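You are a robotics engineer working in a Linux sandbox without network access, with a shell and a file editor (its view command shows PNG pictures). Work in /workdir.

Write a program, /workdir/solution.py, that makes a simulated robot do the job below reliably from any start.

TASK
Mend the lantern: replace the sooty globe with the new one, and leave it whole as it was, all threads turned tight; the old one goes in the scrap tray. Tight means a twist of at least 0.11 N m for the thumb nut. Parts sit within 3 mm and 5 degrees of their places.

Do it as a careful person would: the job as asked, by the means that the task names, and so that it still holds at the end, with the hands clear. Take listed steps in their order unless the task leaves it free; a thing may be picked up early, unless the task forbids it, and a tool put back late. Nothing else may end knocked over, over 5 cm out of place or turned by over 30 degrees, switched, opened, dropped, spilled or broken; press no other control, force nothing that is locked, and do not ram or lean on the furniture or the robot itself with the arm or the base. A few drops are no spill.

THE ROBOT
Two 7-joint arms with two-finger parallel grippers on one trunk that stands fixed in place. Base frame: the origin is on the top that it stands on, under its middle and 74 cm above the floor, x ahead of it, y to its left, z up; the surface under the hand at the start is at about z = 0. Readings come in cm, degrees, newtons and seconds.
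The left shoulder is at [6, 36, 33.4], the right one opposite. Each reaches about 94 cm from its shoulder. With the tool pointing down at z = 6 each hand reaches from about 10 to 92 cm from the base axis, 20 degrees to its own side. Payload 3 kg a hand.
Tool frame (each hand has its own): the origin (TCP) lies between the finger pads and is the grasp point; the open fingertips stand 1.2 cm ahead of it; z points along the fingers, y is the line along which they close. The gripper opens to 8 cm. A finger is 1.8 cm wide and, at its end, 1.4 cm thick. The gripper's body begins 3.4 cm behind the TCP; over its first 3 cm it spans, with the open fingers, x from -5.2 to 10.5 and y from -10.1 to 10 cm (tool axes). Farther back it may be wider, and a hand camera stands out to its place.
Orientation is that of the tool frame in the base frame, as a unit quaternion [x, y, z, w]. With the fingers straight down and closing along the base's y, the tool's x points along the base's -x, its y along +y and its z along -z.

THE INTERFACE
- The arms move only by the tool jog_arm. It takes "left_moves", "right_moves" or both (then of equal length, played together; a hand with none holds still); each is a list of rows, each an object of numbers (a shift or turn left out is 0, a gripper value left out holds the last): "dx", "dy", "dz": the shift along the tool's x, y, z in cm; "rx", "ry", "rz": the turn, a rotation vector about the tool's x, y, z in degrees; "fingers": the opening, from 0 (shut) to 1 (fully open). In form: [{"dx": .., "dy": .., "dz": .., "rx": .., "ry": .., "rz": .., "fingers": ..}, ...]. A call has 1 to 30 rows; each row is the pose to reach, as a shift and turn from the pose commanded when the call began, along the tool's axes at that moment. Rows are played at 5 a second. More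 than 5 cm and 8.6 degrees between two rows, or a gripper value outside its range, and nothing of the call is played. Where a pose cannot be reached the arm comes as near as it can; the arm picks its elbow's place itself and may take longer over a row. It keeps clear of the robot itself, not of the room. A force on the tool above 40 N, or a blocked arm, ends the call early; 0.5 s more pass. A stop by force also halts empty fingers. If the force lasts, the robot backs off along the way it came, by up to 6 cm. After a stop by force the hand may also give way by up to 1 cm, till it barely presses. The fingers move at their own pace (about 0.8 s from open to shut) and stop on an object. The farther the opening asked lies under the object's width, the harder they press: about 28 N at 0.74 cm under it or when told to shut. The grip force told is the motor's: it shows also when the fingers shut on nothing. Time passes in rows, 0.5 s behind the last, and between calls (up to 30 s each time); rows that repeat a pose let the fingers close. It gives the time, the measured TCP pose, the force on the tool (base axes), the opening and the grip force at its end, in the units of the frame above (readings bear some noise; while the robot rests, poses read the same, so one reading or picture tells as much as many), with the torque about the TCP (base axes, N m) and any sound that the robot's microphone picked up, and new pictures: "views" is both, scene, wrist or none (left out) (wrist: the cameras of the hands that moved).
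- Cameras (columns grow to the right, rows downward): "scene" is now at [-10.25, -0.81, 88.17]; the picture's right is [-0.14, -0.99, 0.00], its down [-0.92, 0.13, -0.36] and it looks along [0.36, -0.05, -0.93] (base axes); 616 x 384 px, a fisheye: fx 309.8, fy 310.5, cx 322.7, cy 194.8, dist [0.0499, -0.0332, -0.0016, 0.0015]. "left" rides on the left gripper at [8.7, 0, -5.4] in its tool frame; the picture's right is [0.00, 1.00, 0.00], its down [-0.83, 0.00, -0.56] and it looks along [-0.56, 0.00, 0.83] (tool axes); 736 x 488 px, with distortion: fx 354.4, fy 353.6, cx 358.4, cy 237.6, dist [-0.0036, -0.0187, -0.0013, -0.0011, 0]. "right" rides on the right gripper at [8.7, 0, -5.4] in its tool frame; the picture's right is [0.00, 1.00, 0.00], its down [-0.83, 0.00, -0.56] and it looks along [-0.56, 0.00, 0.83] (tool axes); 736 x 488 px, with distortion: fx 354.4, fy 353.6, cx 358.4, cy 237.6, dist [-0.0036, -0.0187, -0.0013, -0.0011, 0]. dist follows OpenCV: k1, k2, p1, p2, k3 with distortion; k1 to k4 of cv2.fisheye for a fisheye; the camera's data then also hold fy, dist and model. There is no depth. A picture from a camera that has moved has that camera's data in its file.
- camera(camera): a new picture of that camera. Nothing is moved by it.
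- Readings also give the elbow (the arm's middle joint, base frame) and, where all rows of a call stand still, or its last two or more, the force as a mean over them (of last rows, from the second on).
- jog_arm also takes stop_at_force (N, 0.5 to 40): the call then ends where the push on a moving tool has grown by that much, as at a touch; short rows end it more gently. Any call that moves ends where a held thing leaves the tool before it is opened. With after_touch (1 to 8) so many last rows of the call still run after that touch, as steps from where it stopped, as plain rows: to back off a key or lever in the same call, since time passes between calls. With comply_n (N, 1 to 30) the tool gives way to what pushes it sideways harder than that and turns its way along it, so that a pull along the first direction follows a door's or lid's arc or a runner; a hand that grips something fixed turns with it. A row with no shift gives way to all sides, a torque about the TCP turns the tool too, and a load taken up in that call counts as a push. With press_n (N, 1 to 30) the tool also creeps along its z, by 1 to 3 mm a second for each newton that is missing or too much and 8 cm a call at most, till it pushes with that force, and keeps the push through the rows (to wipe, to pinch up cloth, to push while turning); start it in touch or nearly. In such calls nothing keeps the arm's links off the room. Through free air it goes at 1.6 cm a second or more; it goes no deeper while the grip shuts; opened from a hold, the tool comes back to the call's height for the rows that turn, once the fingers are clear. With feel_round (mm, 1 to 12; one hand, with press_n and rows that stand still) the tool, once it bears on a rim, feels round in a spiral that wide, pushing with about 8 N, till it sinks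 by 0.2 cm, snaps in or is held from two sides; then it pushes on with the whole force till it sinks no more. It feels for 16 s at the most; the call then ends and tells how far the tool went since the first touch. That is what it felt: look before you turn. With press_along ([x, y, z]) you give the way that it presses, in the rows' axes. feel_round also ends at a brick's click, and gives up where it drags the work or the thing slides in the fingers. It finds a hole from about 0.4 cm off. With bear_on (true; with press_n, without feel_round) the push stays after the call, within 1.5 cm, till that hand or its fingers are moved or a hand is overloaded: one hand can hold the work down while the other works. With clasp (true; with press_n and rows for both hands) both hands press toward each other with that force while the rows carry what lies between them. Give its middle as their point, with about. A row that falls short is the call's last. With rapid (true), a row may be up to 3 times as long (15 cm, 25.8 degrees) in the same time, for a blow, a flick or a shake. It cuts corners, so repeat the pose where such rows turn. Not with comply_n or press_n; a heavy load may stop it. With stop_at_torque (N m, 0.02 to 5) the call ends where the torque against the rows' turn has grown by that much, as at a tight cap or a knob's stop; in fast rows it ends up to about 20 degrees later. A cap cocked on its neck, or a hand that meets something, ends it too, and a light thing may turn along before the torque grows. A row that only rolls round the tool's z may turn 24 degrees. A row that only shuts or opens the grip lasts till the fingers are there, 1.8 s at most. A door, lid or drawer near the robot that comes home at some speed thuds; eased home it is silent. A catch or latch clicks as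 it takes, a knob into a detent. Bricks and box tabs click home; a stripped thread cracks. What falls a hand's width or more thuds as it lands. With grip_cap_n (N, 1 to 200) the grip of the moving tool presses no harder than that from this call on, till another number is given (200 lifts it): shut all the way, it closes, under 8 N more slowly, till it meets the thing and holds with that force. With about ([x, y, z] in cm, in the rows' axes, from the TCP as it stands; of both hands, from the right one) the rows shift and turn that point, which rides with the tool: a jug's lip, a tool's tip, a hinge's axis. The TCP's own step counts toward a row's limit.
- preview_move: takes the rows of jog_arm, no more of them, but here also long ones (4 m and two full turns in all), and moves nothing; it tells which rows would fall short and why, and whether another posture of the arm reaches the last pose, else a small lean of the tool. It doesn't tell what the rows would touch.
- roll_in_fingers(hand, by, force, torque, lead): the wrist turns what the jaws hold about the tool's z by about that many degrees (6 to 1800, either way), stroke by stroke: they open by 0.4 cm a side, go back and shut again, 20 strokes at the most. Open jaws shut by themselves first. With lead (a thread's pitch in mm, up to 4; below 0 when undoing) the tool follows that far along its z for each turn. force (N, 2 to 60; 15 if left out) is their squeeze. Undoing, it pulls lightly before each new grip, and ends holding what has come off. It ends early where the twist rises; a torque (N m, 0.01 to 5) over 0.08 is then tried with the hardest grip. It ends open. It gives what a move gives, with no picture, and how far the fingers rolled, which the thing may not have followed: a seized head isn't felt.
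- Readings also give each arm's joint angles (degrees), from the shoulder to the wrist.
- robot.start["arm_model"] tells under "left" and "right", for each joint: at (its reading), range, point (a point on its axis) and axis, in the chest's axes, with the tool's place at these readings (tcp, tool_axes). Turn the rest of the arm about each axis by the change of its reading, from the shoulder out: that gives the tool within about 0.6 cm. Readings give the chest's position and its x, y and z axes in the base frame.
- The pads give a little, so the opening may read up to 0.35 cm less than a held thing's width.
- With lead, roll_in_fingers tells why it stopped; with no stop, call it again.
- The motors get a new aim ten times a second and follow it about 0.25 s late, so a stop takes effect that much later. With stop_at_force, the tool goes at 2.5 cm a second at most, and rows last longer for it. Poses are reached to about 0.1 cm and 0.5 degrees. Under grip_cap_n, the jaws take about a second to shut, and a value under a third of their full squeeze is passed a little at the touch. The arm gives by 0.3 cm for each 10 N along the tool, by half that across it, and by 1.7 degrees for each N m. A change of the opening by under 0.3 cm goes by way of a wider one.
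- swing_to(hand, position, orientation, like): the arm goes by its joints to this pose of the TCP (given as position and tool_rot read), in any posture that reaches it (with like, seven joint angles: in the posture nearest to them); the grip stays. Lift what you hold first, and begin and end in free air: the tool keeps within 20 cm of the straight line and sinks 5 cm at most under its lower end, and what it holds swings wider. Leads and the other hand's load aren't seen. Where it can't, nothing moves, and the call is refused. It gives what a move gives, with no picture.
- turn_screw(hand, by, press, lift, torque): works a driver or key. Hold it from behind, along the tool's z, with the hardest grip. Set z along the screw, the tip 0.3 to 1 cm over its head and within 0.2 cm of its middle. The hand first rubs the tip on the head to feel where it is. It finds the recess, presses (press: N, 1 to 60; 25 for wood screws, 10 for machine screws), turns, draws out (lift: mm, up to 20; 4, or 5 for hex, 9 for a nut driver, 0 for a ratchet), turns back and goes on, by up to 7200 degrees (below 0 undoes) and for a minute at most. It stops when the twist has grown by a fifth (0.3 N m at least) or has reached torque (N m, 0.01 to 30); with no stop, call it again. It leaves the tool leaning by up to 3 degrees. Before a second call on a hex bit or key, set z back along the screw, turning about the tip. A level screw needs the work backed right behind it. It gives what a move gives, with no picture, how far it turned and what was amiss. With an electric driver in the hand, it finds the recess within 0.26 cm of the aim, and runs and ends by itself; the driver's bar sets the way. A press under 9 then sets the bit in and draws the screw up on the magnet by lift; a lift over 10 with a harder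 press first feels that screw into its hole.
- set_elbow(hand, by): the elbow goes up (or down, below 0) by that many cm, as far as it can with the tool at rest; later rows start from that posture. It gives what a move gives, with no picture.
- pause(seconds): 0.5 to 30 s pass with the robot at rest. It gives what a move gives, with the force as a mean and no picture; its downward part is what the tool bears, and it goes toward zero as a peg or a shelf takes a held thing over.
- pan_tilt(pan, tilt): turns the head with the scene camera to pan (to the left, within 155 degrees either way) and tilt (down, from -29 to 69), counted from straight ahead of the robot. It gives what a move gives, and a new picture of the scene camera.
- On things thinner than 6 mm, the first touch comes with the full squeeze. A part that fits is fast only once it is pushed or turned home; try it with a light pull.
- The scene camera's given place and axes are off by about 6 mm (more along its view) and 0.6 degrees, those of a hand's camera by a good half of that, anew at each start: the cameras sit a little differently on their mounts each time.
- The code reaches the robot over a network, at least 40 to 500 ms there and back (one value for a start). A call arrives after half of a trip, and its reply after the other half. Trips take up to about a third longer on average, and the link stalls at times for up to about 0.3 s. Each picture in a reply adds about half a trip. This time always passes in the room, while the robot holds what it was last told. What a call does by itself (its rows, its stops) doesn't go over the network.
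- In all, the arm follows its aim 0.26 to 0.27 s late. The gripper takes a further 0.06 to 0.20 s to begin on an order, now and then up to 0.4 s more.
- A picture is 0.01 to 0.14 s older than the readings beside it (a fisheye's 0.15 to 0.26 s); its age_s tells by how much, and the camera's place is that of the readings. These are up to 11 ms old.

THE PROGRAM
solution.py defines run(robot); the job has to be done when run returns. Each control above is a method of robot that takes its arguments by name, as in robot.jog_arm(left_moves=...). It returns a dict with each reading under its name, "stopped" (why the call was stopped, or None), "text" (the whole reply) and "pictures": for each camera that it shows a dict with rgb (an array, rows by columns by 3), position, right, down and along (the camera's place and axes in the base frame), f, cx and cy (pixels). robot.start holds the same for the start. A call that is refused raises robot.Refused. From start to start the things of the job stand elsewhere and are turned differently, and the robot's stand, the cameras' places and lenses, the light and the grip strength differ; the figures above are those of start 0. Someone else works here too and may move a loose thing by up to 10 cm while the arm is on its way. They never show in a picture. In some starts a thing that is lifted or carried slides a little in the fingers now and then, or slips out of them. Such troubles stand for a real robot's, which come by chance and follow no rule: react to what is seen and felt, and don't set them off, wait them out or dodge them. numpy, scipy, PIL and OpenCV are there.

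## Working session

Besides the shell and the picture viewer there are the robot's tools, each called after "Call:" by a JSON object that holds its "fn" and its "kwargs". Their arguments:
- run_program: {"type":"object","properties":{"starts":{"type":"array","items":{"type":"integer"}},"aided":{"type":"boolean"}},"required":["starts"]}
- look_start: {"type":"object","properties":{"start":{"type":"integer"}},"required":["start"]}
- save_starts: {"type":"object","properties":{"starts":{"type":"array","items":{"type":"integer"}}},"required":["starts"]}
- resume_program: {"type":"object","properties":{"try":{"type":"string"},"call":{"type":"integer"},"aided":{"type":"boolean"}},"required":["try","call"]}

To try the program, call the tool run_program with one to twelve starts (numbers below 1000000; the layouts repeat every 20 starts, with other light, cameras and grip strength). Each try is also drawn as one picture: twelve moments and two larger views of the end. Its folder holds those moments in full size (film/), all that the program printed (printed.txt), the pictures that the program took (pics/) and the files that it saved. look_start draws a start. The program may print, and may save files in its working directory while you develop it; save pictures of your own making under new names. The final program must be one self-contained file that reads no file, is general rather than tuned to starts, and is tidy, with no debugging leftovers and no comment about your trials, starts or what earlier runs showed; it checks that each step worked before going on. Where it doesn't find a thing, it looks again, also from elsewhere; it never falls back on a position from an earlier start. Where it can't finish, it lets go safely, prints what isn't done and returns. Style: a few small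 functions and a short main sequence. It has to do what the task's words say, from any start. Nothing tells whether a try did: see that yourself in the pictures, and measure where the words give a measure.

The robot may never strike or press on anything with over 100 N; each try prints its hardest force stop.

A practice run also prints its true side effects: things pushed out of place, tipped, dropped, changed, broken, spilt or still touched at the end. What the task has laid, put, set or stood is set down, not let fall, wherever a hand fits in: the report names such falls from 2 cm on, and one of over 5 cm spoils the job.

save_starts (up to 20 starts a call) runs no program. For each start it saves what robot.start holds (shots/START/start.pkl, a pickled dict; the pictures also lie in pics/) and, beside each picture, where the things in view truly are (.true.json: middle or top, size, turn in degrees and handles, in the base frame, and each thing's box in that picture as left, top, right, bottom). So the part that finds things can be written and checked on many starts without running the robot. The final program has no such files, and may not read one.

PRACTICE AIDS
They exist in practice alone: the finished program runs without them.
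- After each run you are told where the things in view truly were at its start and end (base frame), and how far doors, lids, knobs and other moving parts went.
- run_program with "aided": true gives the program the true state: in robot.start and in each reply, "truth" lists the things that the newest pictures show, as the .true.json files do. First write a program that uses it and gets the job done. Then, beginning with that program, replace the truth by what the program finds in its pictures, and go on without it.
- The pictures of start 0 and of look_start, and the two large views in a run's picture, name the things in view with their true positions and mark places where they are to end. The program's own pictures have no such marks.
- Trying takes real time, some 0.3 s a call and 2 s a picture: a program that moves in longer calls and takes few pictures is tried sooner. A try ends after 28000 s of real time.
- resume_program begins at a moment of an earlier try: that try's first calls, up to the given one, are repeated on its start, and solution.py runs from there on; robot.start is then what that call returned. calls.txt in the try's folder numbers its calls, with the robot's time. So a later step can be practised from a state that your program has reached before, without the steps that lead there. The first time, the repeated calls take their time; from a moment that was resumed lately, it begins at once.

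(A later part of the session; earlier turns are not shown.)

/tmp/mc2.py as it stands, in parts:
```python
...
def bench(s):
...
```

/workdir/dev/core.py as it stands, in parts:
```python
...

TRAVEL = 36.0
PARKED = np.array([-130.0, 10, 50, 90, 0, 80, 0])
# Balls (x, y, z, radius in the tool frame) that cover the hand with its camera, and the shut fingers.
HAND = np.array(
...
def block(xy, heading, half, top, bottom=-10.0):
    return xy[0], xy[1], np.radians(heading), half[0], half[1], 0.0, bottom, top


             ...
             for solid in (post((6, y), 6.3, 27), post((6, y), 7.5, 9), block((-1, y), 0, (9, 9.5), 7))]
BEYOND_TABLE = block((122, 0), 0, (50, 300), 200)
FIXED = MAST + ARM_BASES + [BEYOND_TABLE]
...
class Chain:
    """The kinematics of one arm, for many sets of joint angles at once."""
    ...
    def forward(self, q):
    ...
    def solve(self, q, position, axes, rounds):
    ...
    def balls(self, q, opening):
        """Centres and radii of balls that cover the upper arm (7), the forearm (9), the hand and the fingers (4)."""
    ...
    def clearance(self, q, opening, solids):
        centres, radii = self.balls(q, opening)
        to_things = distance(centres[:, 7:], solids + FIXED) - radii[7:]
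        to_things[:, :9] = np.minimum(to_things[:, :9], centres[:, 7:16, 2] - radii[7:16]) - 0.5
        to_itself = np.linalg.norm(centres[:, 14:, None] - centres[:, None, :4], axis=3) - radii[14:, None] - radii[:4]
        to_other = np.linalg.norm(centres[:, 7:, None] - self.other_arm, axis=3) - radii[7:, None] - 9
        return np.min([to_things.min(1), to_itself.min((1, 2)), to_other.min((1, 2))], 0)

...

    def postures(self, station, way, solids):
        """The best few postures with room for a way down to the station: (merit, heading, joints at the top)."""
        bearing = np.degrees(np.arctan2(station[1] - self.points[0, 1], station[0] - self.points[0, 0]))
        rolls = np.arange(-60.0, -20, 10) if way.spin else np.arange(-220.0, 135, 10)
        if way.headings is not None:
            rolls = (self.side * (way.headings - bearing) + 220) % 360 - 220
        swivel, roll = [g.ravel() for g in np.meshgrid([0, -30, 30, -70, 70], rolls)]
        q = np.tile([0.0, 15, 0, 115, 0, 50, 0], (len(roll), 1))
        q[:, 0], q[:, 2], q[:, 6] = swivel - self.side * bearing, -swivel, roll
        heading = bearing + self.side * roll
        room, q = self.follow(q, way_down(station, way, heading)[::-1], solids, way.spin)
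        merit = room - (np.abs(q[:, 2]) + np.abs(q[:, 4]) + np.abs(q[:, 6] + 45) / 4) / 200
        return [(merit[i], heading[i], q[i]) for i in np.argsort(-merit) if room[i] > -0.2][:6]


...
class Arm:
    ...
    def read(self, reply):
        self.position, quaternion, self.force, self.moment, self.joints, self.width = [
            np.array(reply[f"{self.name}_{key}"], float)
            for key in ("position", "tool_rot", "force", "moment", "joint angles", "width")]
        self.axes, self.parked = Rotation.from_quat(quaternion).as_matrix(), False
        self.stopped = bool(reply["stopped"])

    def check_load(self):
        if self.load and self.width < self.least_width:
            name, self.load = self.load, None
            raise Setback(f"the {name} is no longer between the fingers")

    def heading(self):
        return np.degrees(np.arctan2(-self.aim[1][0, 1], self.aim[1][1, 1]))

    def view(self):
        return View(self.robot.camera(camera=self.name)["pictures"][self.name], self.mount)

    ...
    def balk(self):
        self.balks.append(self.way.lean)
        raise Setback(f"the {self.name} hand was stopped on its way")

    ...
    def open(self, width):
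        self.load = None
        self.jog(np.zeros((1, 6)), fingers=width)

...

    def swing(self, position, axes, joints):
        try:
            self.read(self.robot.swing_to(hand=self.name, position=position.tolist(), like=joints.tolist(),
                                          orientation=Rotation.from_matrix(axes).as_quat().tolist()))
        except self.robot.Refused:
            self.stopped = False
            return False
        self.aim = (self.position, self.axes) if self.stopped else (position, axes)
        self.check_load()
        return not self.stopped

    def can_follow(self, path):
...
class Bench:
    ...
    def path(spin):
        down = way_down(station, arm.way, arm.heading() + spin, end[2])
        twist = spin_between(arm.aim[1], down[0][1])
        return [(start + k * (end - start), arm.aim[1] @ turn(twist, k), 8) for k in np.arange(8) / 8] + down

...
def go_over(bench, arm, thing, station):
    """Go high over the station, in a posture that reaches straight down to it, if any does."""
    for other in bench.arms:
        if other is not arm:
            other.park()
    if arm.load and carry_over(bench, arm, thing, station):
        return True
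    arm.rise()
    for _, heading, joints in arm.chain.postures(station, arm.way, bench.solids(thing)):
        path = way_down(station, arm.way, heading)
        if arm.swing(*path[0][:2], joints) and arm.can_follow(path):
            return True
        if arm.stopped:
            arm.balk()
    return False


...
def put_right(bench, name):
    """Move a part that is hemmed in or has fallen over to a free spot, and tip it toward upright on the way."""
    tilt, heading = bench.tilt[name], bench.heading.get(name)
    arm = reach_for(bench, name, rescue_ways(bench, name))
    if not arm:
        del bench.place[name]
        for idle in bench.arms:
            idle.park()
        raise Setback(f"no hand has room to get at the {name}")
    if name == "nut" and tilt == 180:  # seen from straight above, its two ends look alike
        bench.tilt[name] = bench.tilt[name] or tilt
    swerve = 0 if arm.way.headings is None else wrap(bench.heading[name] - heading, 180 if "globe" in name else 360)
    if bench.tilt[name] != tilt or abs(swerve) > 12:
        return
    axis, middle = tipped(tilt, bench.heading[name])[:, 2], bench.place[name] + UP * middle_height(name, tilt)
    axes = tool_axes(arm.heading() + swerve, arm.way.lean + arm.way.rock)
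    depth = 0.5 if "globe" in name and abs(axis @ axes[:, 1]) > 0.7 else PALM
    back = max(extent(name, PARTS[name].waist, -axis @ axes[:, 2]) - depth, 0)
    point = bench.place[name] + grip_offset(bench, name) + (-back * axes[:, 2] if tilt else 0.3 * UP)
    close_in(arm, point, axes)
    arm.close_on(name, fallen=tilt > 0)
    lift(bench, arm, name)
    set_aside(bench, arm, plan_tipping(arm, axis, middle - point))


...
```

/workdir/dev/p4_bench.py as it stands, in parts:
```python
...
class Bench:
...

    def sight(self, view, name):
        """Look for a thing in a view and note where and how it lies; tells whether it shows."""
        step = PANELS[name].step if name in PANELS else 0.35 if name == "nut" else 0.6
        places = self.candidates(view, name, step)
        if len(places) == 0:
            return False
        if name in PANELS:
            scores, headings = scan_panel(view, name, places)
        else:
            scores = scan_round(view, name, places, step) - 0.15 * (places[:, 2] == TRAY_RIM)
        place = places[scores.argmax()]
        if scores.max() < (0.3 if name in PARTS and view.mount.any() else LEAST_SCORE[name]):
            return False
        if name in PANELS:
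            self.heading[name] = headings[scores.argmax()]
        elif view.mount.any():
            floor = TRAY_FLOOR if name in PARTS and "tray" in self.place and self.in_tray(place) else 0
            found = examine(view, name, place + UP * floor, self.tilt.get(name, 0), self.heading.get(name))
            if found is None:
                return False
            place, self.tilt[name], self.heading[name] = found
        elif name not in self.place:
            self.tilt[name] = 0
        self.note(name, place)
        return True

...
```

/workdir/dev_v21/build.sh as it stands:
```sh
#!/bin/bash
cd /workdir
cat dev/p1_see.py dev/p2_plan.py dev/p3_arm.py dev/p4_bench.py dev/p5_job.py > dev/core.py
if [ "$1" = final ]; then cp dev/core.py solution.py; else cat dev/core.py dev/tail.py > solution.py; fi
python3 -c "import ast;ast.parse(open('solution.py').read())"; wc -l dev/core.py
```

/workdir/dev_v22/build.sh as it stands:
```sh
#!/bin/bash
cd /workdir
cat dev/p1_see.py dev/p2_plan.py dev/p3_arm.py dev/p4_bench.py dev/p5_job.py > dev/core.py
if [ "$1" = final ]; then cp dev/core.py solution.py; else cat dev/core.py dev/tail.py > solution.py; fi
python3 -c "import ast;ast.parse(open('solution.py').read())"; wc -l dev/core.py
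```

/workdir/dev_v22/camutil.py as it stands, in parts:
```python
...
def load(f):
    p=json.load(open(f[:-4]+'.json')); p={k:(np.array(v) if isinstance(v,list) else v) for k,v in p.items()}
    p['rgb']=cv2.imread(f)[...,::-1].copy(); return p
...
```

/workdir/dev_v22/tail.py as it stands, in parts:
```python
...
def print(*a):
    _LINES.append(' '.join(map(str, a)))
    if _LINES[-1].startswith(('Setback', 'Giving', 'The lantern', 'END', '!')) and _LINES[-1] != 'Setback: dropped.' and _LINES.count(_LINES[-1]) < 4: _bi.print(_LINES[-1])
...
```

Call:
{"fn": "run_program", "kwargs": {"starts": [70,71,72,73,74,75,76,77,78,79], "aided": true}}

```text
start 70: the program ran to its end; ended at 703 s after 452 calls; force stops 0; side effects: none; picture: runs/030_start70/film.png
truly, at the start (base frame, cm): gas lantern middle [21.6, -3.5, 10.4], turned -72.0 degrees; new globe middle [22.0, 13.1, 3.1], turned -47.0 degrees; hood middle [21.6, -3.5, 17.7], turned -72.0 degrees; thumb nut middle [21.6, -3.5, 20.1], turned -72.0 degrees; sooty globe middle [21.6, -3.5, 13.5], turned -72.0 degrees; scrap tray top [25.9, -24.7, 0.4], turned -113.0 degrees; leaflet middle [50.8, -21.3, 13.3], turned -81.0 degrees
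truly, at the end (base frame, cm): gas lantern middle [22.5, -3.8, 10.4], turned -79.0 degrees; new globe middle [22.5, -3.8, 13.5], turned -65.0 degrees; hood middle [22.5, -3.8, 17.7], turned -80.0 degrees; thumb nut middle [22.5, -3.8, 20.0], turned 65.0 degrees; sooty globe middle [25.0, -24.9, 3.5], turned -60.0 degrees; scrap tray top [25.9, -24.7, 0.4], turned -113.0 degrees
The lantern is mended.
END clock 703.0 calls 452 views 79 cpu 55

start 71: the program ran to its end; ended at 915 s after 496 calls; force stops 0; side effects: none; picture: runs/030_start71/film.png
truly, at the start (base frame, cm): gas lantern middle [30.7, 10.1, 10.4], turned -18.0 degrees; new globe middle [27.8, 27.4, 3.1], turned 115.0 degrees; hood middle [30.7, 10.1, 17.7], turned -18.0 degrees; thumb nut middle [30.7, 10.1, 20.1], turned -18.0 degrees; sooty globe middle [30.7, 10.1, 13.5], turned -18.0 degrees; scrap tray top [21.1, -13.1, 0.4], turned -121.0 degrees; leaflet middle [56.8, -28.2, 13.3], turned -101.0 degrees
truly, at the end (base frame, cm): gas lantern middle [31.7, 11.6, 10.4], turned -22.0 degrees; new globe middle [31.7, 11.6, 13.5], turned 98.0 degrees; hood middle [31.7, 11.6, 17.7], turned -14.0 degrees; thumb nut middle [31.7, 11.6, 20.0], turned -29.0 degrees; sooty globe middle [20.9, -14.2, 3.5], turned -2.0 degrees; scrap tray top [21.1, -13.1, 0.4], turned -121.0 degrees
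Setback: the hood is no longer between the fingers.
Setback: the hood is no longer between the fingers.
The lantern is mended.
END clock 914.7 calls 496 views 86 cpu 65

start 72: the program ran to its end; ended at 836 s after 474 calls; force stops 0; side effects: none; picture: runs/030_start72/film.png
truly, at the start (base frame, cm): gas lantern middle [20.8, 20.0, 10.4], turned -83.0 degrees; new globe middle [8.9, 6.7, 3.1], turned -23.0 degrees; hood middle [20.8, 20.0, 17.7], turned -83.0 degrees; thumb nut middle [20.8, 20.0, 20.1], turned -83.0 degrees; sooty globe middle [20.8, 20.0, 13.5], turned -83.0 degrees; scrap tray top [19.6, -8.9, 0.4], turned -10.0 degrees
truly, at the end (base frame, cm): gas lantern middle [20.9, 21.5, 10.4], turned -85.0 degrees; new globe middle [20.9, 21.5, 13.5], turned -36.0 degrees; hood middle [20.9, 21.5, 17.7], turned 151.0 degrees; thumb nut middle [20.9, 21.5, 20.0], turned -93.0 degrees; sooty globe middle [19.9, -9.0, 3.5], turned -71.0 degrees; scrap tray top [19.6, -8.9, 0.4], turned -10.0 degrees
Setback: the hood is no longer between the fingers.
Setback: the hood is no longer between the fingers.
Setback: the hood is no longer between the fingers.
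The lantern is mended.
END clock 836.3 calls 474 views 87 cpu 66

start 73: the program ran to its end; ended at 770 s after 419 calls; force stops 0; side effects: none; picture: runs/030_start73/film.png
truly, at the start (base frame, cm): gas lantern middle [34.7, 2.7, 10.4], turned -135.0 degrees; new globe middle [25.2, 19.2, 3.1], turned -41.0 degrees; hood middle [34.7, 2.7, 17.7], turned -135.0 degrees; thumb nut middle [34.7, 2.7, 20.1], turned -135.0 degrees; sooty globe middle [34.7, 2.7, 13.5], turned -135.0 degrees; scrap tray top [23.1, -15.6, 0.4], turned -71.0 degrees; leaflet middle [59.8, -21.6, 13.3], turned -97.0 degrees
truly, at the end (base frame, cm): gas lantern middle [35.3, 3.1, 10.4], turned -133.0 degrees; new globe middle [35.4, 2.9, 13.5], turned -42.0 degrees; hood middle [35.4, 3.0, 17.7], turned -113.0 degrees; thumb nut middle [35.3, 3.1, 20.0], turned -41.0 degrees; sooty globe middle [22.7, -16.1, 3.5], turned -166.0 degrees; scrap tray top [23.1, -15.6, 0.4], turned -71.0 degrees
The lantern is mended.
END clock 769.7 calls 419 views 77 cpu 54

start 74: the program ran to its end; ended at 789 s after 433 calls; force stops 0; side effects: none; picture: runs/030_start74/film.png
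truly, at the start (base frame, cm): gas lantern middle [37.4, 0.7, 10.4], turned -124.0 degrees; new globe middle [25.8, 23.5, 3.1], turned -93.0 degrees; hood middle [37.4, 0.7, 17.7], turned -124.0 degrees; thumb nut middle [37.4, 0.7, 20.1], turned -124.0 degrees; sooty globe middle [37.4, 0.7, 13.5], turned -124.0 degrees; scrap tray top [20.2, -23.0, 0.4], turned -128.0 degrees; leaflet middle [60.3, -25.3, 13.3], turned -101.0 degrees
truly, at the end (base frame, cm): gas lantern middle [37.7, 0.7, 10.4], turned -126.0 degrees; new globe middle [37.7, 0.6, 13.5], turned -101.0 degrees; hood middle [37.7, 0.7, 17.7], turned -126.0 degrees; thumb nut middle [37.7, 0.7, 20.0], turned -1.0 degrees; sooty globe middle [20.0, -22.0, 3.5], turned -119.0 degrees; scrap tray top [20.2, -23.0, 0.4], turned -128.0 degrees
The lantern is mended.
END clock 788.7 calls 433 views 78 cpu 54

start 75: the program ran to its end; ended at 870 s after 450 calls; force stops 0; side effects: none; picture: runs/030_start75/film.png
truly, at the start (base frame, cm): gas lantern middle [47.0, 21.0, 10.4], turned -90.0 degrees; new globe middle [32.7, 39.4, 3.1], turned -178.0 degrees; hood middle [47.0, 21.0, 17.7], turned -90.0 degrees; thumb nut middle [47.0, 21.0, 20.1], turned -90.0 degrees; sooty globe middle [47.0, 21.0, 13.5], turned -90.0 degrees; scrap tray top [24.7, 15.1, 0.4], turned 86.0 degrees
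truly, at the end (base frame, cm): gas lantern middle [47.0, 21.1, 10.4], turned -88.0 degrees; new globe middle [46.9, 21.1, 13.5], turned -179.0 degrees; hood middle [47.0, 21.1, 17.7], turned -89.0 degrees; thumb nut middle [47.0, 21.1, 20.0], turned 164.0 degrees; sooty globe middle [24.1, 15.1, 3.5], turned -133.0 degrees; scrap tray top [24.7, 15.1, 0.4], turned 86.0 degrees
The lantern is mended.
END clock 870.0 calls 450 views 77 cpu 55

start 76: the program ran to its end; ended at 981 s after 493 calls; force stops 0; side effects: none; picture: runs/030_start76/film.png
truly, at the start (base frame, cm): gas lantern middle [29.1, 5.8, 10.4], turned -142.0 degrees; new globe middle [41.8, 27.0, 3.1], turned 1.0 degrees; hood middle [29.1, 5.8, 17.7], turned -142.0 degrees; thumb nut middle [29.1, 5.8, 20.1], turned -142.0 degrees; sooty globe middle [29.1, 5.8, 13.5], turned -142.0 degrees; scrap tray top [20.0, -16.2, 0.4], turned -105.0 degrees; leaflet middle [52.9, -8.1, 13.3], turned -101.0 degrees
truly, at the end (base frame, cm): gas lantern middle [28.5, 6.3, 10.4], turned -136.0 degrees; new globe middle [28.6, 6.3, 13.5], turned -142.0 degrees; hood middle [28.4, 6.3, 17.7], turned 159.0 degrees; thumb nut middle [28.5, 6.3, 20.0], turned 57.0 degrees; sooty globe middle [20.0, -16.0, 3.5], turned -150.0 degrees; scrap tray top [20.0, -16.2, 0.4], turned -105.0 degrees
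] ['the right wrist leant on something, up to 145 N', 'stopped (right hand): the arm was blocked (hand on something']
Setback: the right hand was stopped on its way.
! contact 222 ['open', 'free_hands'] [ 51.95 -30.33  34.92] ['the right wrist leant on something, up to 12 N']
! contact 224 ['swing', 'go_over'] [ 51.97 -30.37  34.82] ['the right wrist leant on something, up to 40 N', 'stopped (right hand): the arm was blocked (hand on something']
Setback: the right hand was stopped on its way.
! contact 225 ['open', 'free_hands'] [ 51.98 -30.37  34.82] ['the right wrist leant on something, up to 8 N']
! contact 226 ['open', 'reach_for'] [ 51.98 -30.37  34.82] ['the right wrist leant on something, up to 7 N']
! contact 227 ['swing', 'go_over'] [ 51.95 -30.42  34.81] ['the right wrist leant on something, up to 36 N', 'stopped (right hand): the arm was blocked (hand on something']
Setback: the right hand was stopped on its way.
! contact 228 ['open', 'free_hands'] [ 51.95 -30.42  34.81] ['the right wrist leant on something, up to 7 N']
! contact 229 ['open', 'reach_for'] [ 51.95 -30.42  34.81] ['the right wrist leant on something, up to 5 N']
! contact 230 ['swing', 'go_over'] [ 51.92 -30.52  34.75] ['the right wrist leant on something, up to 33 N', 'stopped (right hand): the arm was blocked (hand on something']
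! contact 231 ['open', 'free_hands'] [ 51.92 -30.52  34.75] ['the right wrist leant on something, up to 5 N']
! contact 232 ['open', 'reach_for'] [ 51.92 -30.52  34.75] ['the right wrist leant on something, up to 5 N']
! contact 233 ['swing', 'go_over'] [ 51.91 -30.55  34.64] ['the right wrist leant on something, up to 33 N', 'stopped (right hand): the arm was blocked (hand on something']
! contact 234 ['open', 'free_hands'] [ 51.91 -30.55  34.64] ['the right wrist leant on something, up to 6 N']
! contact 235 ['open', 'reach_for'] [ 51.91 -30.55  34.64] ['the right wrist leant on something, up to 6 N']
! contact 236 ['swing', 'go_over'] [ 51.87 -30.63  34.61] ['the right wrist leant on something, up to 32 N', 'stopped (right hand): the arm was blocked (hand on something']
! contact 237 ['open', 'free_hands'] [ 51.87 -30.63  34.61] ['the right wrist leant on something, up to 6 N']
! contact 238 ['open', 'reach_for'] [14.23 96.38 47.43] ['the right wrist leant on something, up to 6 N']
! contact 239 ['swing', 'park'] [ 14.22 -96.38  47.52] ['the right wrist leant on something, up to 6 N']
The lantern is mended.
END clock 980.8 calls 493 views 88 cpu 84

start 77: the program ran to its end; ended at 731 s after 433 calls; force stops 0; side effects: none; picture: runs/030_start77/film.png
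truly, at the start (base frame, cm): gas lantern middle [37.6, -4.8, 10.4], turned -92.0 degrees; new globe middle [13.5, 19.3, 3.1], turned -119.0 degrees; hood middle [37.6, -4.8, 17.7], turned -92.0 degrees; thumb nut middle [37.6, -4.8, 20.1], turned -92.0 degrees; sooty globe middle [37.6, -4.8, 13.5], turned -92.0 degrees; scrap tray top [21.3, -20.0, 0.4], turned -112.0 degrees; leaflet middle [62.2, -14.8, 13.3], turned -85.0 degrees
truly, at the end (base frame, cm): gas lantern middle [37.5, -4.6, 10.4], turned -90.0 degrees; new globe middle [37.6, -4.6, 13.5], turned -122.0 degrees; hood middle [37.5, -4.5, 17.7], turned -104.0 degrees; thumb nut middle [37.5, -4.6, 20.0], turned -49.0 degrees; sooty globe middle [21.0, -20.0, 3.5], turned -117.0 degrees; scrap tray top [21.3, -20.0, 0.4], turned -112.0 degrees
The lantern is mended.
END clock 730.8 calls 433 views 78 cpu 56

start 78: the program ran to its end; ended at 786 s after 438 calls; force stops 0; side effects: none; picture: runs/030_start78/film.png
truly, at the start (base frame, cm): gas lantern middle [34.2, 2.2, 10.4], turned -65.0 degrees; new globe middle [26.7, 27.0, 3.1], turned -33.0 degrees; hood middle [34.2, 2.2, 17.7], turned -65.0 degrees; thumb nut middle [34.2, 2.2, 20.1], turned -65.0 degrees; sooty globe middle [34.2, 2.2, 13.5], turned -65.0 degrees; scrap tray top [25.9, -24.1, 0.4], turned -92.0 degrees; leaflet middle [52.4, -29.4, 13.3], turned -89.0 degrees
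truly, at the end (base frame, cm): gas lantern middle [34.9, 2.5, 10.4], turned -63.0 degrees; new globe middle [34.9, 2.6, 13.5], turned -5.0 degrees; hood middle [35.0, 2.6, 17.7], turned -108.0 degrees; thumb nut middle [34.9, 2.5, 20.0], turned 16.0 degrees; sooty globe middle [25.9, -24.0, 3.5], turned -31.0 degrees; scrap tray top [25.9, -24.1, 0.4], turned -92.0 degrees
Setback: the hood is no longer between the fingers.
The lantern is mended.
END clock 785.5 calls 438 views 80 cpu 57

start 79: the program ran to its end; ended at 1035 s after 543 calls; force stops 0; side effects: none; picture: runs/030_start79/film.png
truly, at the start (base frame, cm): gas lantern middle [17.7, 5.9, 10.4], turned -68.0 degrees; new globe middle [25.3, 20.9, 3.1], turned 76.0 degrees; hood middle [17.7, 5.9, 17.7], turned -68.0 degrees; thumb nut middle [17.7, 5.9, 20.1], turned -68.0 degrees; sooty globe middle [17.7, 5.9, 13.5], turned -68.0 degrees; scrap tray top [33.4, -13.2, 0.4], turned -108.0 degrees; leaflet middle [61.9, -3.1, 13.3], turned -89.0 degrees
truly, at the end (base frame, cm): gas lantern middle [17.7, 6.7, 10.4], turned -78.0 degrees; hood middle [17.8, 6.7, 17.7], turned -78.0 degrees; thumb nut middle [17.7, 6.7, 20.0], turned 1.0 degrees; sooty globe middle [34.0, -14.0, 3.5], turned -63.0 degrees; scrap tray top [33.4, -13.2, 0.4], turned -108.0 degrees
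The lantern is mended.
END clock 1035.2 calls 543 views 93 cpu 97
```

```bash
cd /workdir; n=$(grep -n "! contact" runs/030_start76/log.txt | head -1 | cut -d: -f1); sed -n "$((n-8)),$((n+4))p" runs/030_start76/log.txt | cut -c1-330; python3 - <<'EOF'
import pickle,numpy as np
np.set_printoptions(suppress=True,precision=1,linewidth=200)
L=pickle.load(open('runs/030_start76/log.pkl','rb'))
for m in L['moves']:
    if 205<=m[0]<=224 and (m[1]=='right'): print(m[0],m[1],m[2],m[3],m[4],m[5],{k:np.round(v,1) for k,v in m[7].items() if k in('position','like')})
EOF
grep -v "^!" runs/030_start76/printed.txt | head -5
```

```text
      sight v40 call 218 tray True score 0.65 [ 21. -14.   0.] lie None 80 true [ 20.  -16.2   0. ] tilt None
        fit examine v[40] new globe [46.19 18.63  0.    0.    0.  ] seen 0.19 err [-0.11 -0.17  0.3 ] tilt 90 yaw 29.0
        match new globe 0.37 [46.01 19.29  0.  ] 0 0.0
        match new globe 0.64 [46.26 18.95  0.  ] 90 120.0
      sight v40 call 218 new globe True score 0.48 [46.26 18.95  0.  ] lie 90 120.0 true [46.3 18.8 -0.3] tilt 90
   options new globe [('right', 35, 0), ('right', 50, 0), ('left', 25, 0), ('right', 25, 0), ('right', 50, 0), ('left', 50, 0), ('left', 35, 0)] [np.float64(1.4)]
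219  458.2 r open<reach_for           p[ 14.27 -96.35  47.48] F[-0.2  0.1  0.2] Mz0.01 w7.97 g0.1 q7 -0 
220  463.1 l swing<park               p[14.21 96.34 47.5 ] F[-0.4  0.   1.3] Mz-0.03 w7.99 g0.1 q7 -1 
! contact 221 ['swing', 'go_over'] [ 51.96 -30.31  34.92] ['the right wrist leant on something, up to 145 N', 'stopped (right hand): the arm was blocked (hand on something']
221  467.4 r swing<go_over            p[ 51.96 -30.31  34.92] F[ 0.1  0.4 -0.7] Mz0.03 w7.97 g0.1 q7 -56 the right wrist leant on something, up to 145 N | stopped (right hand): the arm was blocked (hand on something outside); the commanded pose is now the measured 
Setback: the right hand was stopped on its way.
! contact 222 ['open', 'free_hands'] [ 51.95 -30.33  34.92] ['the right wrist leant on something, up to 12 N']
222  468.6 r open<free_hands          p[ 51.95 -30.33  34.92] F[-0.5 -0.4  0.8] Mz0.01 w7.97 g0.1 q7 -56 the right wrist leant on something, up to 12 N
219 right jog_arm ['open', 'reach_for'] [-128.5    9.6   48.2   90.2    0.7   79.8   -0.5] [ 14.3 -96.3  47.5] {}
221 right swing_to ['swing', 'go_over'] [-41.8  29.4  39.3  96.6  28.6 120.9 -56.5] [ 52.  -30.3  34.9] {'position': array([46.3, 18.9, 36. ]), 'like': array([ 67.6,  38.8,  -7.8,  59.8, -25.1,  99.9, -59.7])}
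222 right jog_arm ['open', 'free_hands'] [-41.8  29.4  39.3  96.6  28.6 120.9 -56.5] [ 52.  -30.3  34.9] {}
223 right jog_arm ['open', 'reach_for'] [-41.8  29.4  39.3  96.6  28.6 120.9 -56.5] [ 52.  -30.3  34.9] {}
224 right swing_to ['swing', 'go_over'] [-41.7  29.4  39.1  96.6  28.3 120.8 -56.1] [ 52.  -30.4  34.8] {'position': array([46.3, 18.9, 36. ]), 'like': array([ 72.3,  48.3, -12.2,  48.5, -34.1, 110.4, -62.6])}
Setback: the new globe is no longer between the fingers.
Setback: the right hand was stopped on its way.
Setback: the right hand was stopped on its way.
Setback: the right hand was stopped on its way.
The lantern is mended.
```

View /workdir/runs/030_start79/film.png

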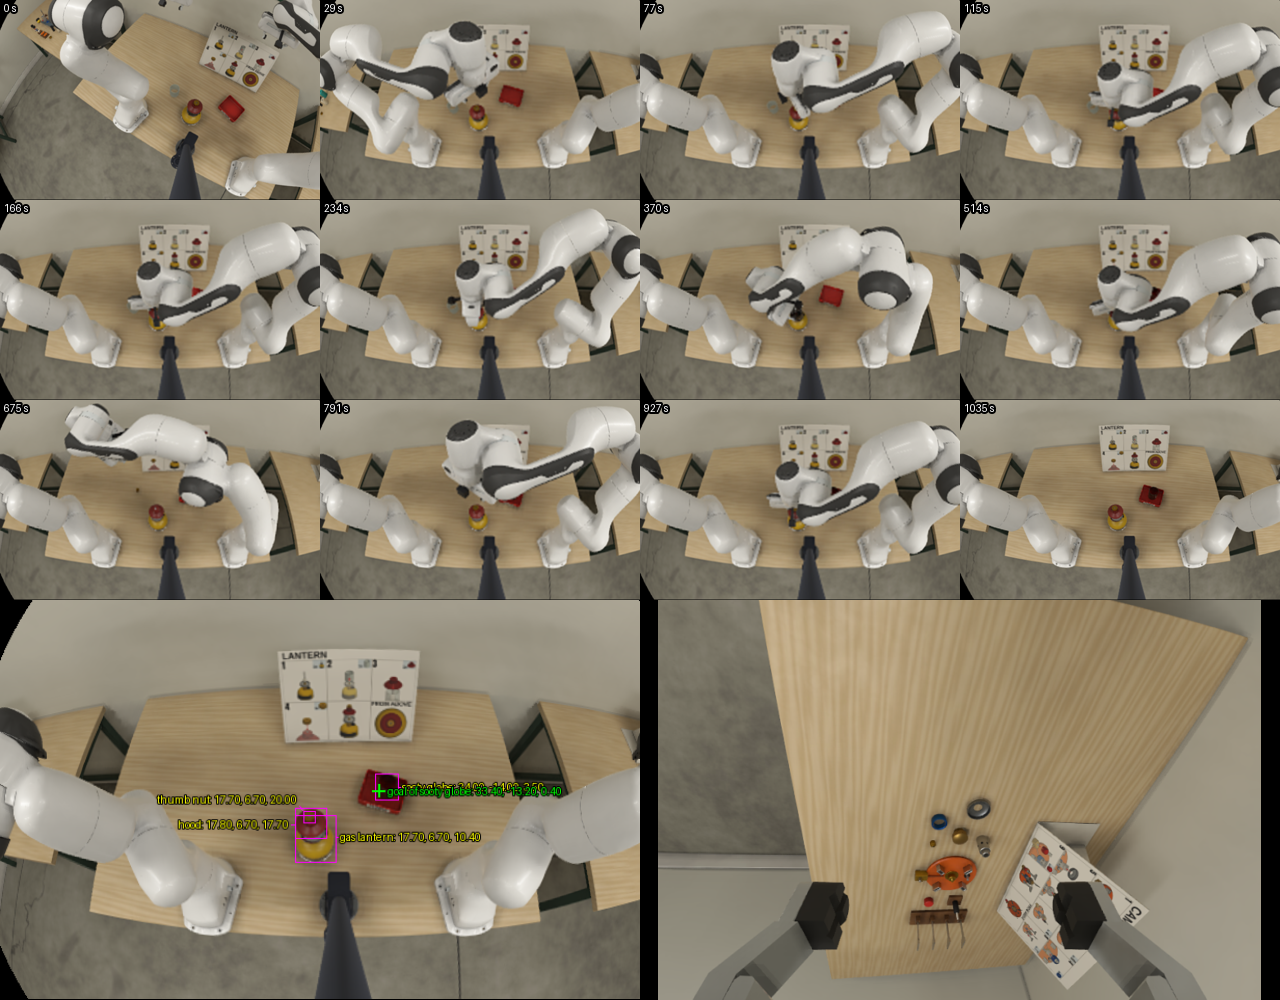

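```bash
cd /workdir; cat > /tmp/q.py <<'EOF'
import pickle,sys,numpy as np
sys.path.insert(0,'dev')
from core import *
np.set_printoptions(suppress=True,precision=1,linewidth=200)
L=pickle.load(open('runs/030_start76/log.pkl','rb'))
C=Chain(L['model']['arm_model']['right'],np.array(L['model']['chest position']))
m=[m for m in L['moves'] if m[0]==221][0]
c,r=C.balls(m[4][None],8); t,rot,p,a=C.forward(m[4][None])
print(t,m[5],'tool z',rot[0][:,2],'tool x',rot[0][:,0]); print(p[0])
print(np.c_[c[0],r][[7,8,9,10,11,12,13,14,15,30,36,37,38]]); print('max x',(c[0][:,0]+r).max(),(c[0][:,0]+r).argmax(),'min z',(c[0][:,2]-r).min())
EOF
OMP_NUM_THREADS=1 python3 /tmp/q.py; grep -n "new globe" runs/030_start79/log.txt | tail -3 | cut -c1-200; grep "options\|Setback\|sight.*nut" runs/030_start79/log.txt | cut -c1-170 | tail -32; ls runs/030_start76/film
```

```text
[[ 51.9 -30.3  35. ]] [ 52.  -30.3  34.9] tool z [-0.8  0.6 -0.2] tool x [-0.6 -0.8 -0.2]
[[  6.  -36.   33.4]
 [  6.  -36.   33.4]
 [ 17.6 -46.3  60.9]
 [ 25.2 -46.2  57.8]
 [ 62.7 -46.5  46.2]
 [ 62.7 -46.5  46.2]
 [ 59.6 -36.3  37.4]]
[[ 33.8 -48.5  62.    5.7]
 [ 39.1 -48.1  59.1   5.7]
 [ 44.3 -47.8  56.3   5.7]
 [ 51.2 -42.1  59.2   4.5]
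 [ 55.6 -41.8  56.8   4.5]
 [ 60.4 -41.4  54.2   4.5]
 [ 65.3 -41.1  51.6   4.5]
 [ 62.7 -46.5  46.2   5.2]
 [ 64.3 -43.1  49.6   5.2]
 [ 51.8 -42.5  35.1   2.5]
 [ 62.6 -38.7  38.4   4.8]
 [ 66.4 -41.7  39.6   4.8]
 [ 70.2 -44.7  40.9   4.8]]
max x 75.01522965942885 38 min z 26.68424684278715
285:        fit pose_in_hand v[42] new globe [17.67  6.35 22.81  0.11 -0.37] seen 0.61 err [0.07 0.05 0.01] tilt 0 yaw 76.0
295:        fit examine v[43] new globe [17.73  6.38 10.46  0.    0.  ] seen 0.54 err [0.03 0.08 0.06] tilt 0 yaw 76.0
296:      sight v43 call 234 new globe True score 0.99 [17.73  6.38 10.46] lie 0 0.0 true [17.7  6.3 10.4] tilt 0
   options hood [('right', 0, 0), ('left', 0, 0)] [np.float64(5.7), np.float64(3.8)]
   options nut [('right', 0, 0), ('left', 0, 0)] [np.float64(4.9), np.float64(4.9)]
      sight v53 call 280 nut True score 0.74 [37.98  5.08  0.  ] lie 0 0.0 true [38.    5.    0.05] tilt 0
      sight v54 call 282 nut True score 0.89 [37.95  5.07  0.  ] lie 0 0.0 true [38.    5.    0.05] tilt 0
      sight v55 call 284 nut True score 0.86 [45.34  8.88  0.  ] lie 0 0.0 true [45.3   8.8   0.05] tilt 0
   options nut [('left', 25, 0), ('left', 50, 0), ('right', 50, 0), ('right', 25, 0)] [np.float64(0.8)]
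      sight v56 call 292 nut True score 0.60 [45.33  8.75  0.  ] lie 0 0.0 true [45.3   8.8   0.05] tilt 0
      sight v57 call 294 nut True score 0.78 [45.32  8.73  0.  ] lie 0 0.0 true [45.3   8.8   0.05] tilt 0
      sight v58 call 296 nut True score 0.92 [45.34  8.78  0.  ] lie 0 0.0 true [45.3   8.8   0.05] tilt 0
   options lantern [('right', 0, 0), ('left', 0, 0)] [np.float64(4.9)]
      sight v59 call 309 nut True score 0.95 [35.16  7.87  0.  ] lie 180 0.0 true [35.    8.    0.05] tilt 0
   options nut [('left', 50, 0), ('right', 50, 0), ('left', 35, 0), ('left', 0, -28), ('right', 0, -28), ('left', 0, -16), ('right', 35, 0), ('right', 0, -16), ('left', 2
      sight v60 call 315 nut True score 0.65 [35.16  7.94  0.  ] lie 0 0.0 true [35.    8.    0.05] tilt 0
      sight v61 call 317 nut True score 0.87 [35.08  7.94  0.  ] lie 0 0.0 true [35.    8.    0.05] tilt 0
      sight v62 call 319 nut True score 1.00 [35.1   7.94  0.  ] lie 0 0.0 true [35.    8.    0.05] tilt 0
   options lantern [('right', 0, 0), ('left', 0, 0)] [np.float64(4.9)]
      sight v63 call 334 nut True score 0.93 [37.61 19.25  0.  ] lie 90 91.0 true [37.5  19.4   0.55] tilt 90
   options nut [('right', 35, 0), ('left', 50, 0), ('left', 35, 0), ('left', 0, -28), ('left', 0, -16), ('right', 0, -28), ('right', 0, -16), ('right', 0, 0), ('left', 0,
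      sight v64 call 341 nut True score 0.35 [37.62 19.42  0.  ] lie 90 90.0 true [37.5  19.4   0.55] tilt 90
      sight v65 call 343 nut True score 0.48 [37.5  19.47  0.  ] lie 90 90.0 true [37.5  19.4   0.55] tilt 90
      sight v66 call 345 nut True score 0.57 [37.51 19.43  0.  ] lie 90 90.0 true [37.5  19.4   0.55] tilt 90
   options lantern [('right', 0, 0), ('left', 0, 0)] [np.float64(4.9)]
      sight v67 call 360 nut True score 0.91 [34.95  4.96  0.  ] lie 0 0.0 true [34.9   5.    0.05] tilt 0
   options nut [('right', 0, 0), ('left', 0, 0)] [np.float64(3.8), np.float64(4.9)]
      sight v68 call 366 nut True score 0.70 [34.94  4.96  0.  ] lie 0 0.0 true [34.9   5.    0.05] tilt 0
      sight v69 call 368 nut True score 0.82 [34.99  4.97  0.  ] lie 0 0.0 true [34.9   5.    0.05] tilt 0
      sight v70 call 370 nut True score 0.94 [34.91  5.    0.  ] lie 0 0.0 true [34.9   5.    0.05] tilt 0
      sight v76 call 396 nut True score 0.93 [17.72  6.21 19.9 ] lie 0 0.0 true [17.7   6.2  19.85] tilt 0
   options nut [('right', 0, 0), ('left', 0, 0)] [np.float64(5.5)]
      sight v77 call 402 nut True score 0.84 [17.66  6.29 19.64] lie 0 0.0 true [17.7   6.2  19.85] tilt 0
      sight v78 call 404 nut True score 0.93 [17.71  6.22 19.88] lie 0 0.0 true [17.7   6.2  19.85] tilt 0
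      sight v92 call 539 nut True score 0.97 [17.76  6.7  19.31] lie 0 0.0 true [17.7   6.7  19.25] tilt 0
00_0s.png
01_27s.png
02_73s.png
03_110s.png
04_160s.png
05_227s.png
06_323s.png
07_453s.png
08_627s.png
09_734s.png
10_863s.png
11_981s.png
```

```bash
cd /workdir/dev; python3 - <<'EOF'
import sys; sys.path.insert(0,'/tmp'); from ed import sub
sub('p2_plan.py','''TRAVEL = 36.0
''','''TRAVEL = 36.0
FARTHEST = 72.0
''')
sub('p2_plan.py','''BEYOND_TABLE = block((122, 0), 0, (50, 300), 200)''','''BEYOND_TABLE = block((FARTHEST + 50, 0), 0, (50, 300), 200)''')
sub('p2_plan.py','''    def postures(self, station, way, solids):''','''    def waypoints(self, start, goal):
        """Close-set poses (position, tool axes, joints) between two postures, high and well short of the wall."""
        legs = int(np.max(np.abs(goal - start) / ([35] * 6 + [100]))) + 1
        q = np.linspace(start, goal, legs + 1)
        position, axes = self.forward(q)[:2]
        centres, radii = self.balls(q, 8)
        position[:, 0] -= np.maximum((centres[..., 0] + radii).max(1) - (FARTHEST - 8), 0)
        position[:, 2] = np.maximum(position[:, 2], TRAVEL)
        return list(zip(position, axes, self.solve(q, position, axes, 10)[0]))[1:-1]

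    def postures(self, station, way, solids):''')
sub('p3_arm.py','''    def swing(self, position, axes, joints):
        try:
            self.read(self.robot.swing_to(hand=self.name, position=position.tolist(), like=joints.tolist(),
                                          orientation=Rotation.from_matrix(axes).as_quat().tolist()))
        except self.robot.Refused:
            self.stopped = False
            return False
        self.aim = (self.position, self.axes) if self.stopped else (position, axes)
        self.check_load()
        return not self.stopped
''','''    def swing_leg(self, position, axes, joints):
        try:
            self.read(self.robot.swing_to(hand=self.name, position=position.tolist(), like=joints.tolist(),
                                          orientation=Rotation.from_matrix(axes).as_quat().tolist()))
        except self.robot.Refused:
            return False
        self.aim = (self.position, self.axes) if self.stopped else (position, axes)
        self.check_load()
        if self.stopped:
            self.balk()
        return True

    def swing(self, position, axes, joints):
        """Go by the joints to a pose and posture; in short legs, as a long swing may take any detour."""
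        for waypoint in self.chain.waypoints(self.joints, joints):
            self.swing_leg(*waypoint)
        return self.swing_leg(position, axes, joints)
''')
sub('p5_job.py','''        if arm.stopped:
            arm.balk()
    return False
''','''    return False
''')
sub('p5_job.py','''    if name == "nut" and tilt == 180:  # seen from straight above, its two ends look alike
        bench.tilt[name] = bench.tilt[name] or tilt
''','')
sub('p4_bench.py','''            place, self.tilt[name], self.heading[name] = found
''','''            place, tilt, self.heading[name] = found
            if not self.ends_look_alike(view, name, tilt):
                self.tilt[name] = tilt
''')
sub('p4_bench.py','''    def sight(self, view, name):''','''    def ends_look_alike(self, view, name, tilt):
        """Whether the view is too steep to overrule what is known of which end of the nut is up."""
        if name != "nut" or name not in self.place or tilt % 180 or self.tilt[name] % 180:
            return False
        ray = view.eye - self.place[name]
        return np.hypot(*ray[:2]) < 0.45 * ray[2]

    def sight(self, view, name):''')
EOF
cd ..; dev/build.sh; cat > /tmp/wall3.py <<'EOF'
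import pickle,sys,glob,numpy as np
sys.path.insert(0,'dev')
from core import *
np.set_printoptions(suppress=True,precision=0,linewidth=200)
rows=[]
for d in sys.argv[1:]:
    L=pickle.load(open(d+'/log.pkl','rb')); last={}
    C={n:Chain(L['model']['arm_model'][n],np.array(L['model']['chest position'])) for n in ('left','right')}
    for n in C: last[n]=C[n].zero
    for m in L['moves']:
        n=m[1]; c=C[n]
        if m[2]=='swing_to':
            goal=np.array(m[7]['like']); W=c.waypoints(last[n],goal); Q=[last[n]]+[w[2] for w in W]+[goal]
            err=max([np.linalg.norm(c.forward(w[2][None])[0][0]-w[0]) for w in W]+[0])
            X=[];D=[];Z=[];K=[];M=[];S=[];T=[]
            for a,b in zip(Q,Q[1:]):
                q=np.linspace(a,b,9); ce,r=c.balls(q,8); X.append((ce[...,0]+r).max()); Z.append((ce[:,7:,2]-r[7:]).min())
                t,rot=c.forward(q)[:2]; u=(t[-1]-t[0]); u/=np.linalg.norm(u)+1e-9; D.append(np.linalg.norm(np.cross(t-t[0],u),axis=1).max())
                K.append(c.clearance(q,8,[]).min()); M.append(np.minimum(q-c.low,c.high-q).min()); S.append(min(t[0,2],t[-1,2])-t[:,2].min()); T.append(np.degrees(np.arccos(-rot[:,2,2])).max())
            rows.append((max(X),max(D),-min(Z),-min(K),-min(M),max(S),max(T),err,len(W),d[-11:],m[0],n,last[n],goal))
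        last[n]=m[4]
for k,name in enumerate(['max x','dev','-min z','-clear','-margin','sink','tilt','err','legs']):
    rows.sort(key=lambda r:-r[k]); print(name,np.round(np.percentile([r[k] for r in rows],[50,90,99,100]),1).tolist(),rows[0][9:])
print(len(rows))
EOF
OMP_NUM_THREADS=1 python3 /tmp/wall3.py runs/022_* runs/023_* runs/027_* runs/029_* runs/030_*
```

```text
1295 dev/core.py
max x [58.0, 66.0, 73.7, 77.4] ('027_start51', 278, 'left', array([ 12.,  -6.,   6., 121.,   1.,  65.,  37.]), array([ 18.,  28.,  -0.,  75.,   0., 122.,   0.]))
dev [1.2, 2.0, 2.8, 8.5] ('029_start63', 486, 'left', array([-15., -22.,  -5., 141.,  29., 104.,  35.]), array([ 143.,   58., -150.,  155.,   26.,   80.,  -45.]))
-min z [-34.6, -33.9, -32.1, -23.3] ('029_start63', 486, 'left', array([-15., -22.,  -5., 141.,  29., 104.,  35.]), array([ 143.,   58., -150.,  155.,   26.,   80.,  -45.]))
-clear [-7.8, -3.8, 1.7, 4.8] ('027_start51', 278, 'left', array([ 12.,  -6.,   6., 121.,   1.,  65.,  37.]), array([ 18.,  28.,  -0.,  75.,   0., 122.,   0.]))
-margin [-34.0, -22.9, -14.4, -11.0] ('027_start56', 258, 'left', array([ 20., -43.,  13., 163.,  77.,  64.,  69.]), array([111., -10., -52., 121.,  -9.,  65.,  37.]))
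sink [0.0, 0.2, 0.9, 8.4] ('029_start63', 486, 'left', array([-15., -22.,  -5., 141.,  29., 104.,  35.]), array([ 143.,   58., -150.,  155.,   26.,   80.,  -45.]))
tilt [nan, nan, nan, nan] ('029_start63', 486, 'left', array([-15., -22.,  -5., 141.,  29., 104.,  35.]), array([ 143.,   58., -150.,  155.,   26.,   80.,  -45.]))
err [0.0, 0.0, 0.0, 0.0] ('029_start63', 500, 'left', array([ 134.,   64., -144.,  155.,   32.,   85.,  -52.]), array([  63.,   31.,    0.,   70.,    0.,   79., -180.]))
legs [3.0, 5.0, 6.0, 8.0] ('030_start79', 543, 'right', array([ 150.,  -49.,  -61.,  132.,  -42.,   81., -173.]), array([-130.,   10.,   50.,   90.,    0.,   80.,    0.]))
902/tmp/wall3.py:19: RuntimeWarning: invalid value encountered in arccos
  K.append(c.clearance(q,8,[]).min()); M.append(np.minimum(q-c.low,c.high-q).min()); S.append(min(t[0,2],t[-1,2])-t[:,2].min()); T.append(np.degrees(np.arccos(-rot[:,2,2])).max())
```

```bash
cd /workdir/dev; python3 - <<'EOF'
import sys; sys.path.insert(0,'/tmp'); from ed import sub
sub('p2_plan.py','''        legs = int(np.max(np.abs(goal - start) / ([35] * 6 + [100]))) + 1
        q = np.linspace(start, goal, legs + 1)
''','''        q = np.linspace(start, goal, 50)
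''')
sub('p2_plan.py','''        return list(zip(position, axes, self.solve(q, position, axes, 10)[0]))[1:-1]
''','''        q, _ = self.solve(q, position, axes, 10)
        legs = np.cumsum(np.max(np.abs(np.diff(q, axis=0)) / ([35] * 6 + [100]), axis=1))
        ends = np.searchsorted(legs, np.linspace(0, legs[-1], int(legs[-1]) + 2)[1:-1])
        return list(zip(position[ends], axes[ends], q[ends]))
''')
EOF
cd ..; dev/build.sh; sed -i 's/np.arccos(-rot\[:,2,2\])/np.arccos(np.minimum(-rot[:,2,2],1))/' /tmp/wall3.py; cat >> /tmp/wall3.py <<'EOF'
for k in (0,3,5):
    rows.sort(key=lambda r:-r[k])
    for r in rows[:4]: print(k,np.round(r[:8],1).tolist(),r[8:])
EOF
OMP_NUM_THREADS=1 python3 /tmp/wall3.py runs/022_* runs/023_* runs/029_* runs/030_* | cut -c1-230
```

```text
1297 dev/core.py
max x [57.5, 65.9, 69.8, 75.1] ('030_start76', 236, 'right', array([-42.,  29.,  39.,  96.,  28., 121., -56.]), array([ 63.,  38.,  -5.,  59., -16.,  99., -51.]))
dev [1.3, 2.0, 3.0, 10.7] ('029_start63', 486, 'left', array([-15., -22.,  -5., 141.,  29., 104.,  35.]), array([ 143.,   58., -150.,  155.,   26.,   80.,  -45.]))
-min z [-34.6, -33.9, -29.2, -21.9] ('029_start63', 486, 'left', array([-15., -22.,  -5., 141.,  29., 104.,  35.]), array([ 143.,   58., -150.,  155.,   26.,   80.,  -45.]))
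-clear [-7.7, -3.6, 0.0, 3.1] ('030_start76', 236, 'right', array([-42.,  29.,  39.,  96.,  28., 121., -56.]), array([ 63.,  38.,  -5.,  59., -16.,  99., -51.]))
-margin [-34.0, -22.3, -14.3, -11.8] ('030_start76', 240, 'left', array([-126.,    9.,   45.,   90.,    1.,   80.,   -1.]), array([ 10., -28.,   7., 147.,  31.,  50., 107.]))
sink [0.0, 0.2, 0.9, 10.7] ('029_start63', 486, 'left', array([-15., -22.,  -5., 141.,  29., 104.,  35.]), array([ 143.,   58., -150.,  155.,   26.,   80.,  -45.]))
tilt [8.4, 45.4, 58.2, 75.8] ('030_start76', 224, 'right', array([-42.,  29.,  39.,  97.,  29., 121., -56.]), array([ 72.,  48., -12.,  49., -34., 110., -63.]))
err [0.0, 0.0, 0.0, 0.9] ('/022_start9', 194, 'left', array([ 56.,  65.,  20.,  24.,  14., 125.,  50.]), array([ 26., -35.,  -2., 151.,  39.,  86.,  56.]))
legs [3.0, 5.0, 6.0, 8.0] ('030_start79', 543, 'right', array([ 150.,  -49.,  -61.,  132.,  -42.,   81., -173.]), array([-130.,   10.,   50.,   90.,    0.,   80.,    0.]))
731
0 [75.1, 1.2, -26.4, 3.1, -52.7, 0.5, 75.1, 0.0] (3, '030_start76', 236, 'right', array([-42.,  29.,  39.,  96.,  28., 121., -56.]), array([ 63.,  38.,  -5.,  59., -16.,  99., -51.]))
0 [75.0, 2.2, -26.3, 3.0, -34.0, 0.0, 75.0, 0.0] (2, '030_start76', 239, 'right', array([-41.,  29.,  39.,  96.,  28., 121., -56.]), array([-130.,   10.,   50.,   90.,    0.,   80.,    0.]))
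0 [75.0, 1.4, -26.5, 3.0, -53.8, 0.8, 75.3, 0.0] (3, '030_start76', 233, 'right', array([-42.,  29.,  39.,  96.,  28., 121., -56.]), array([ 68.,  39.,  -8.,  60., -25., 100., -60.]))
0 [75.0, 1.4, -26.5, 3.0, -53.8, 0.8, 75.5, 0.0] (3, '030_start76', 227, 'right', array([-42.,  29.,  39.,  97.,  28., 121., -56.]), array([ 68.,  39.,  -8.,  60., -25., 100., -60.]))
3 [75.1, 1.2, -26.4, 3.1, -52.7, 0.5, 75.1, 0.0] (3, '030_start76', 236, 'right', array([-42.,  29.,  39.,  96.,  28., 121., -56.]), array([ 63.,  38.,  -5.,  59., -16.,  99., -51.]))
3 [75.0, 2.2, -26.3, 3.0, -34.0, 0.0, 75.0, 0.0] (2, '030_start76', 239, 'right', array([-41.,  29.,  39.,  96.,  28., 121., -56.]), array([-130.,   10.,   50.,   90.,    0.,   80.,    0.]))
3 [75.0, 1.4, -26.5, 3.0, -53.8, 0.8, 75.3, 0.0] (3, '030_start76', 233, 'right', array([-42.,  29.,  39.,  96.,  28., 121., -56.]), array([ 68.,  39.,  -8.,  60., -25., 100., -60.]))
3 [75.0, 1.4, -26.5, 3.0, -53.8, 0.8, 75.5, 0.0] (3, '030_start76', 227, 'right', array([-42.,  29.,  39.,  97.,  28., 121., -56.]), array([ 68.,  39.,  -8.,  60., -25., 100., -60.]))
5 [54.3, 10.7, -21.9, -9.0, -14.1, 10.7, 71.5, 0.0] (5, '029_start63', 486, 'left', array([-15., -22.,  -5., 141.,  29., 104.,  35.]), array([ 143.,   58., -150.,  155.,   26.,   80.,  -45.]))
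5 [43.8, 1.6, -33.0, -14.2, -60.1, 1.5, 45.5, 0.0] (0, '030_start79', 238, 'right', array([ 53.,   2.,   8., 114.,  27., 102.,  36.]), array([ 59.,  11.,   0., 100.,   0.,  69.,  40.]))
5 [31.0, 1.4, -33.2, -3.5, -37.6, 1.4, 4.4, 0.0] (0, '/022_start6', 180, 'right', array([ 19.,   8.,  57., 109.,  -7.,  67., -45.]), array([ 42., -24.,  27., 136.,  11.,  65., -60.]))
5 [61.7, 1.5, -30.5, -3.9, -19.2, 1.4, 39.7, 0.0] (4, '029_start63', 500, 'left', array([ 134.,   64., -144.,  155.,   32.,   85.,  -52.]), array([  63.,   31.,    0.,   70.,    0.,   79., -180.]))
```

```bash
cd /workdir; cat > /tmp/flip.py <<'EOF'
import pickle,sys,glob,numpy as np
np.set_printoptions(suppress=True,precision=0,linewidth=200)
n=0; E=[]
for d in sys.argv[1:]:
    L=pickle.load(open(d+'/log.pkl','rb'))
    for m in L['moves']:
        if m[2]=='swing_to':
            n+=1; like=np.array(m[7]['like']); E.append((np.abs(like-m[4]).max(),d[-11:],m[0]))
            if abs(like[2])>85 or abs(like[4])>85: print(d[-11:],m[0],m[1],like,np.array(m[7]['position']))
print(n,np.percentile([e[0] for e in E],[50,90,99]),sorted(E)[-12:])
EOF
python3 /tmp/flip.py runs/02[2-9]_* runs/030_* | cut -c1-400
```

```text
029_start63 486 left [ 143.   58. -150.  155.   26.   80.  -45.] [35. 35. 36.]
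1547 [ 2.  5. 52.] [(np.float64(88.83122728704492), '028_start58', 463), (np.float64(103.99471505866623), '030_start76', 236), (np.float64(109.0547722330915), '030_start76', 233), (np.float64(109.1547722330915), '030_start76', 227), (np.float64(109.3547722330915), '030_start76', 221), (np.float64(113.9331469065493), '030_start76', 230), (np.float64(114.03314690654929), '030_start76', 224), (np.flo
```

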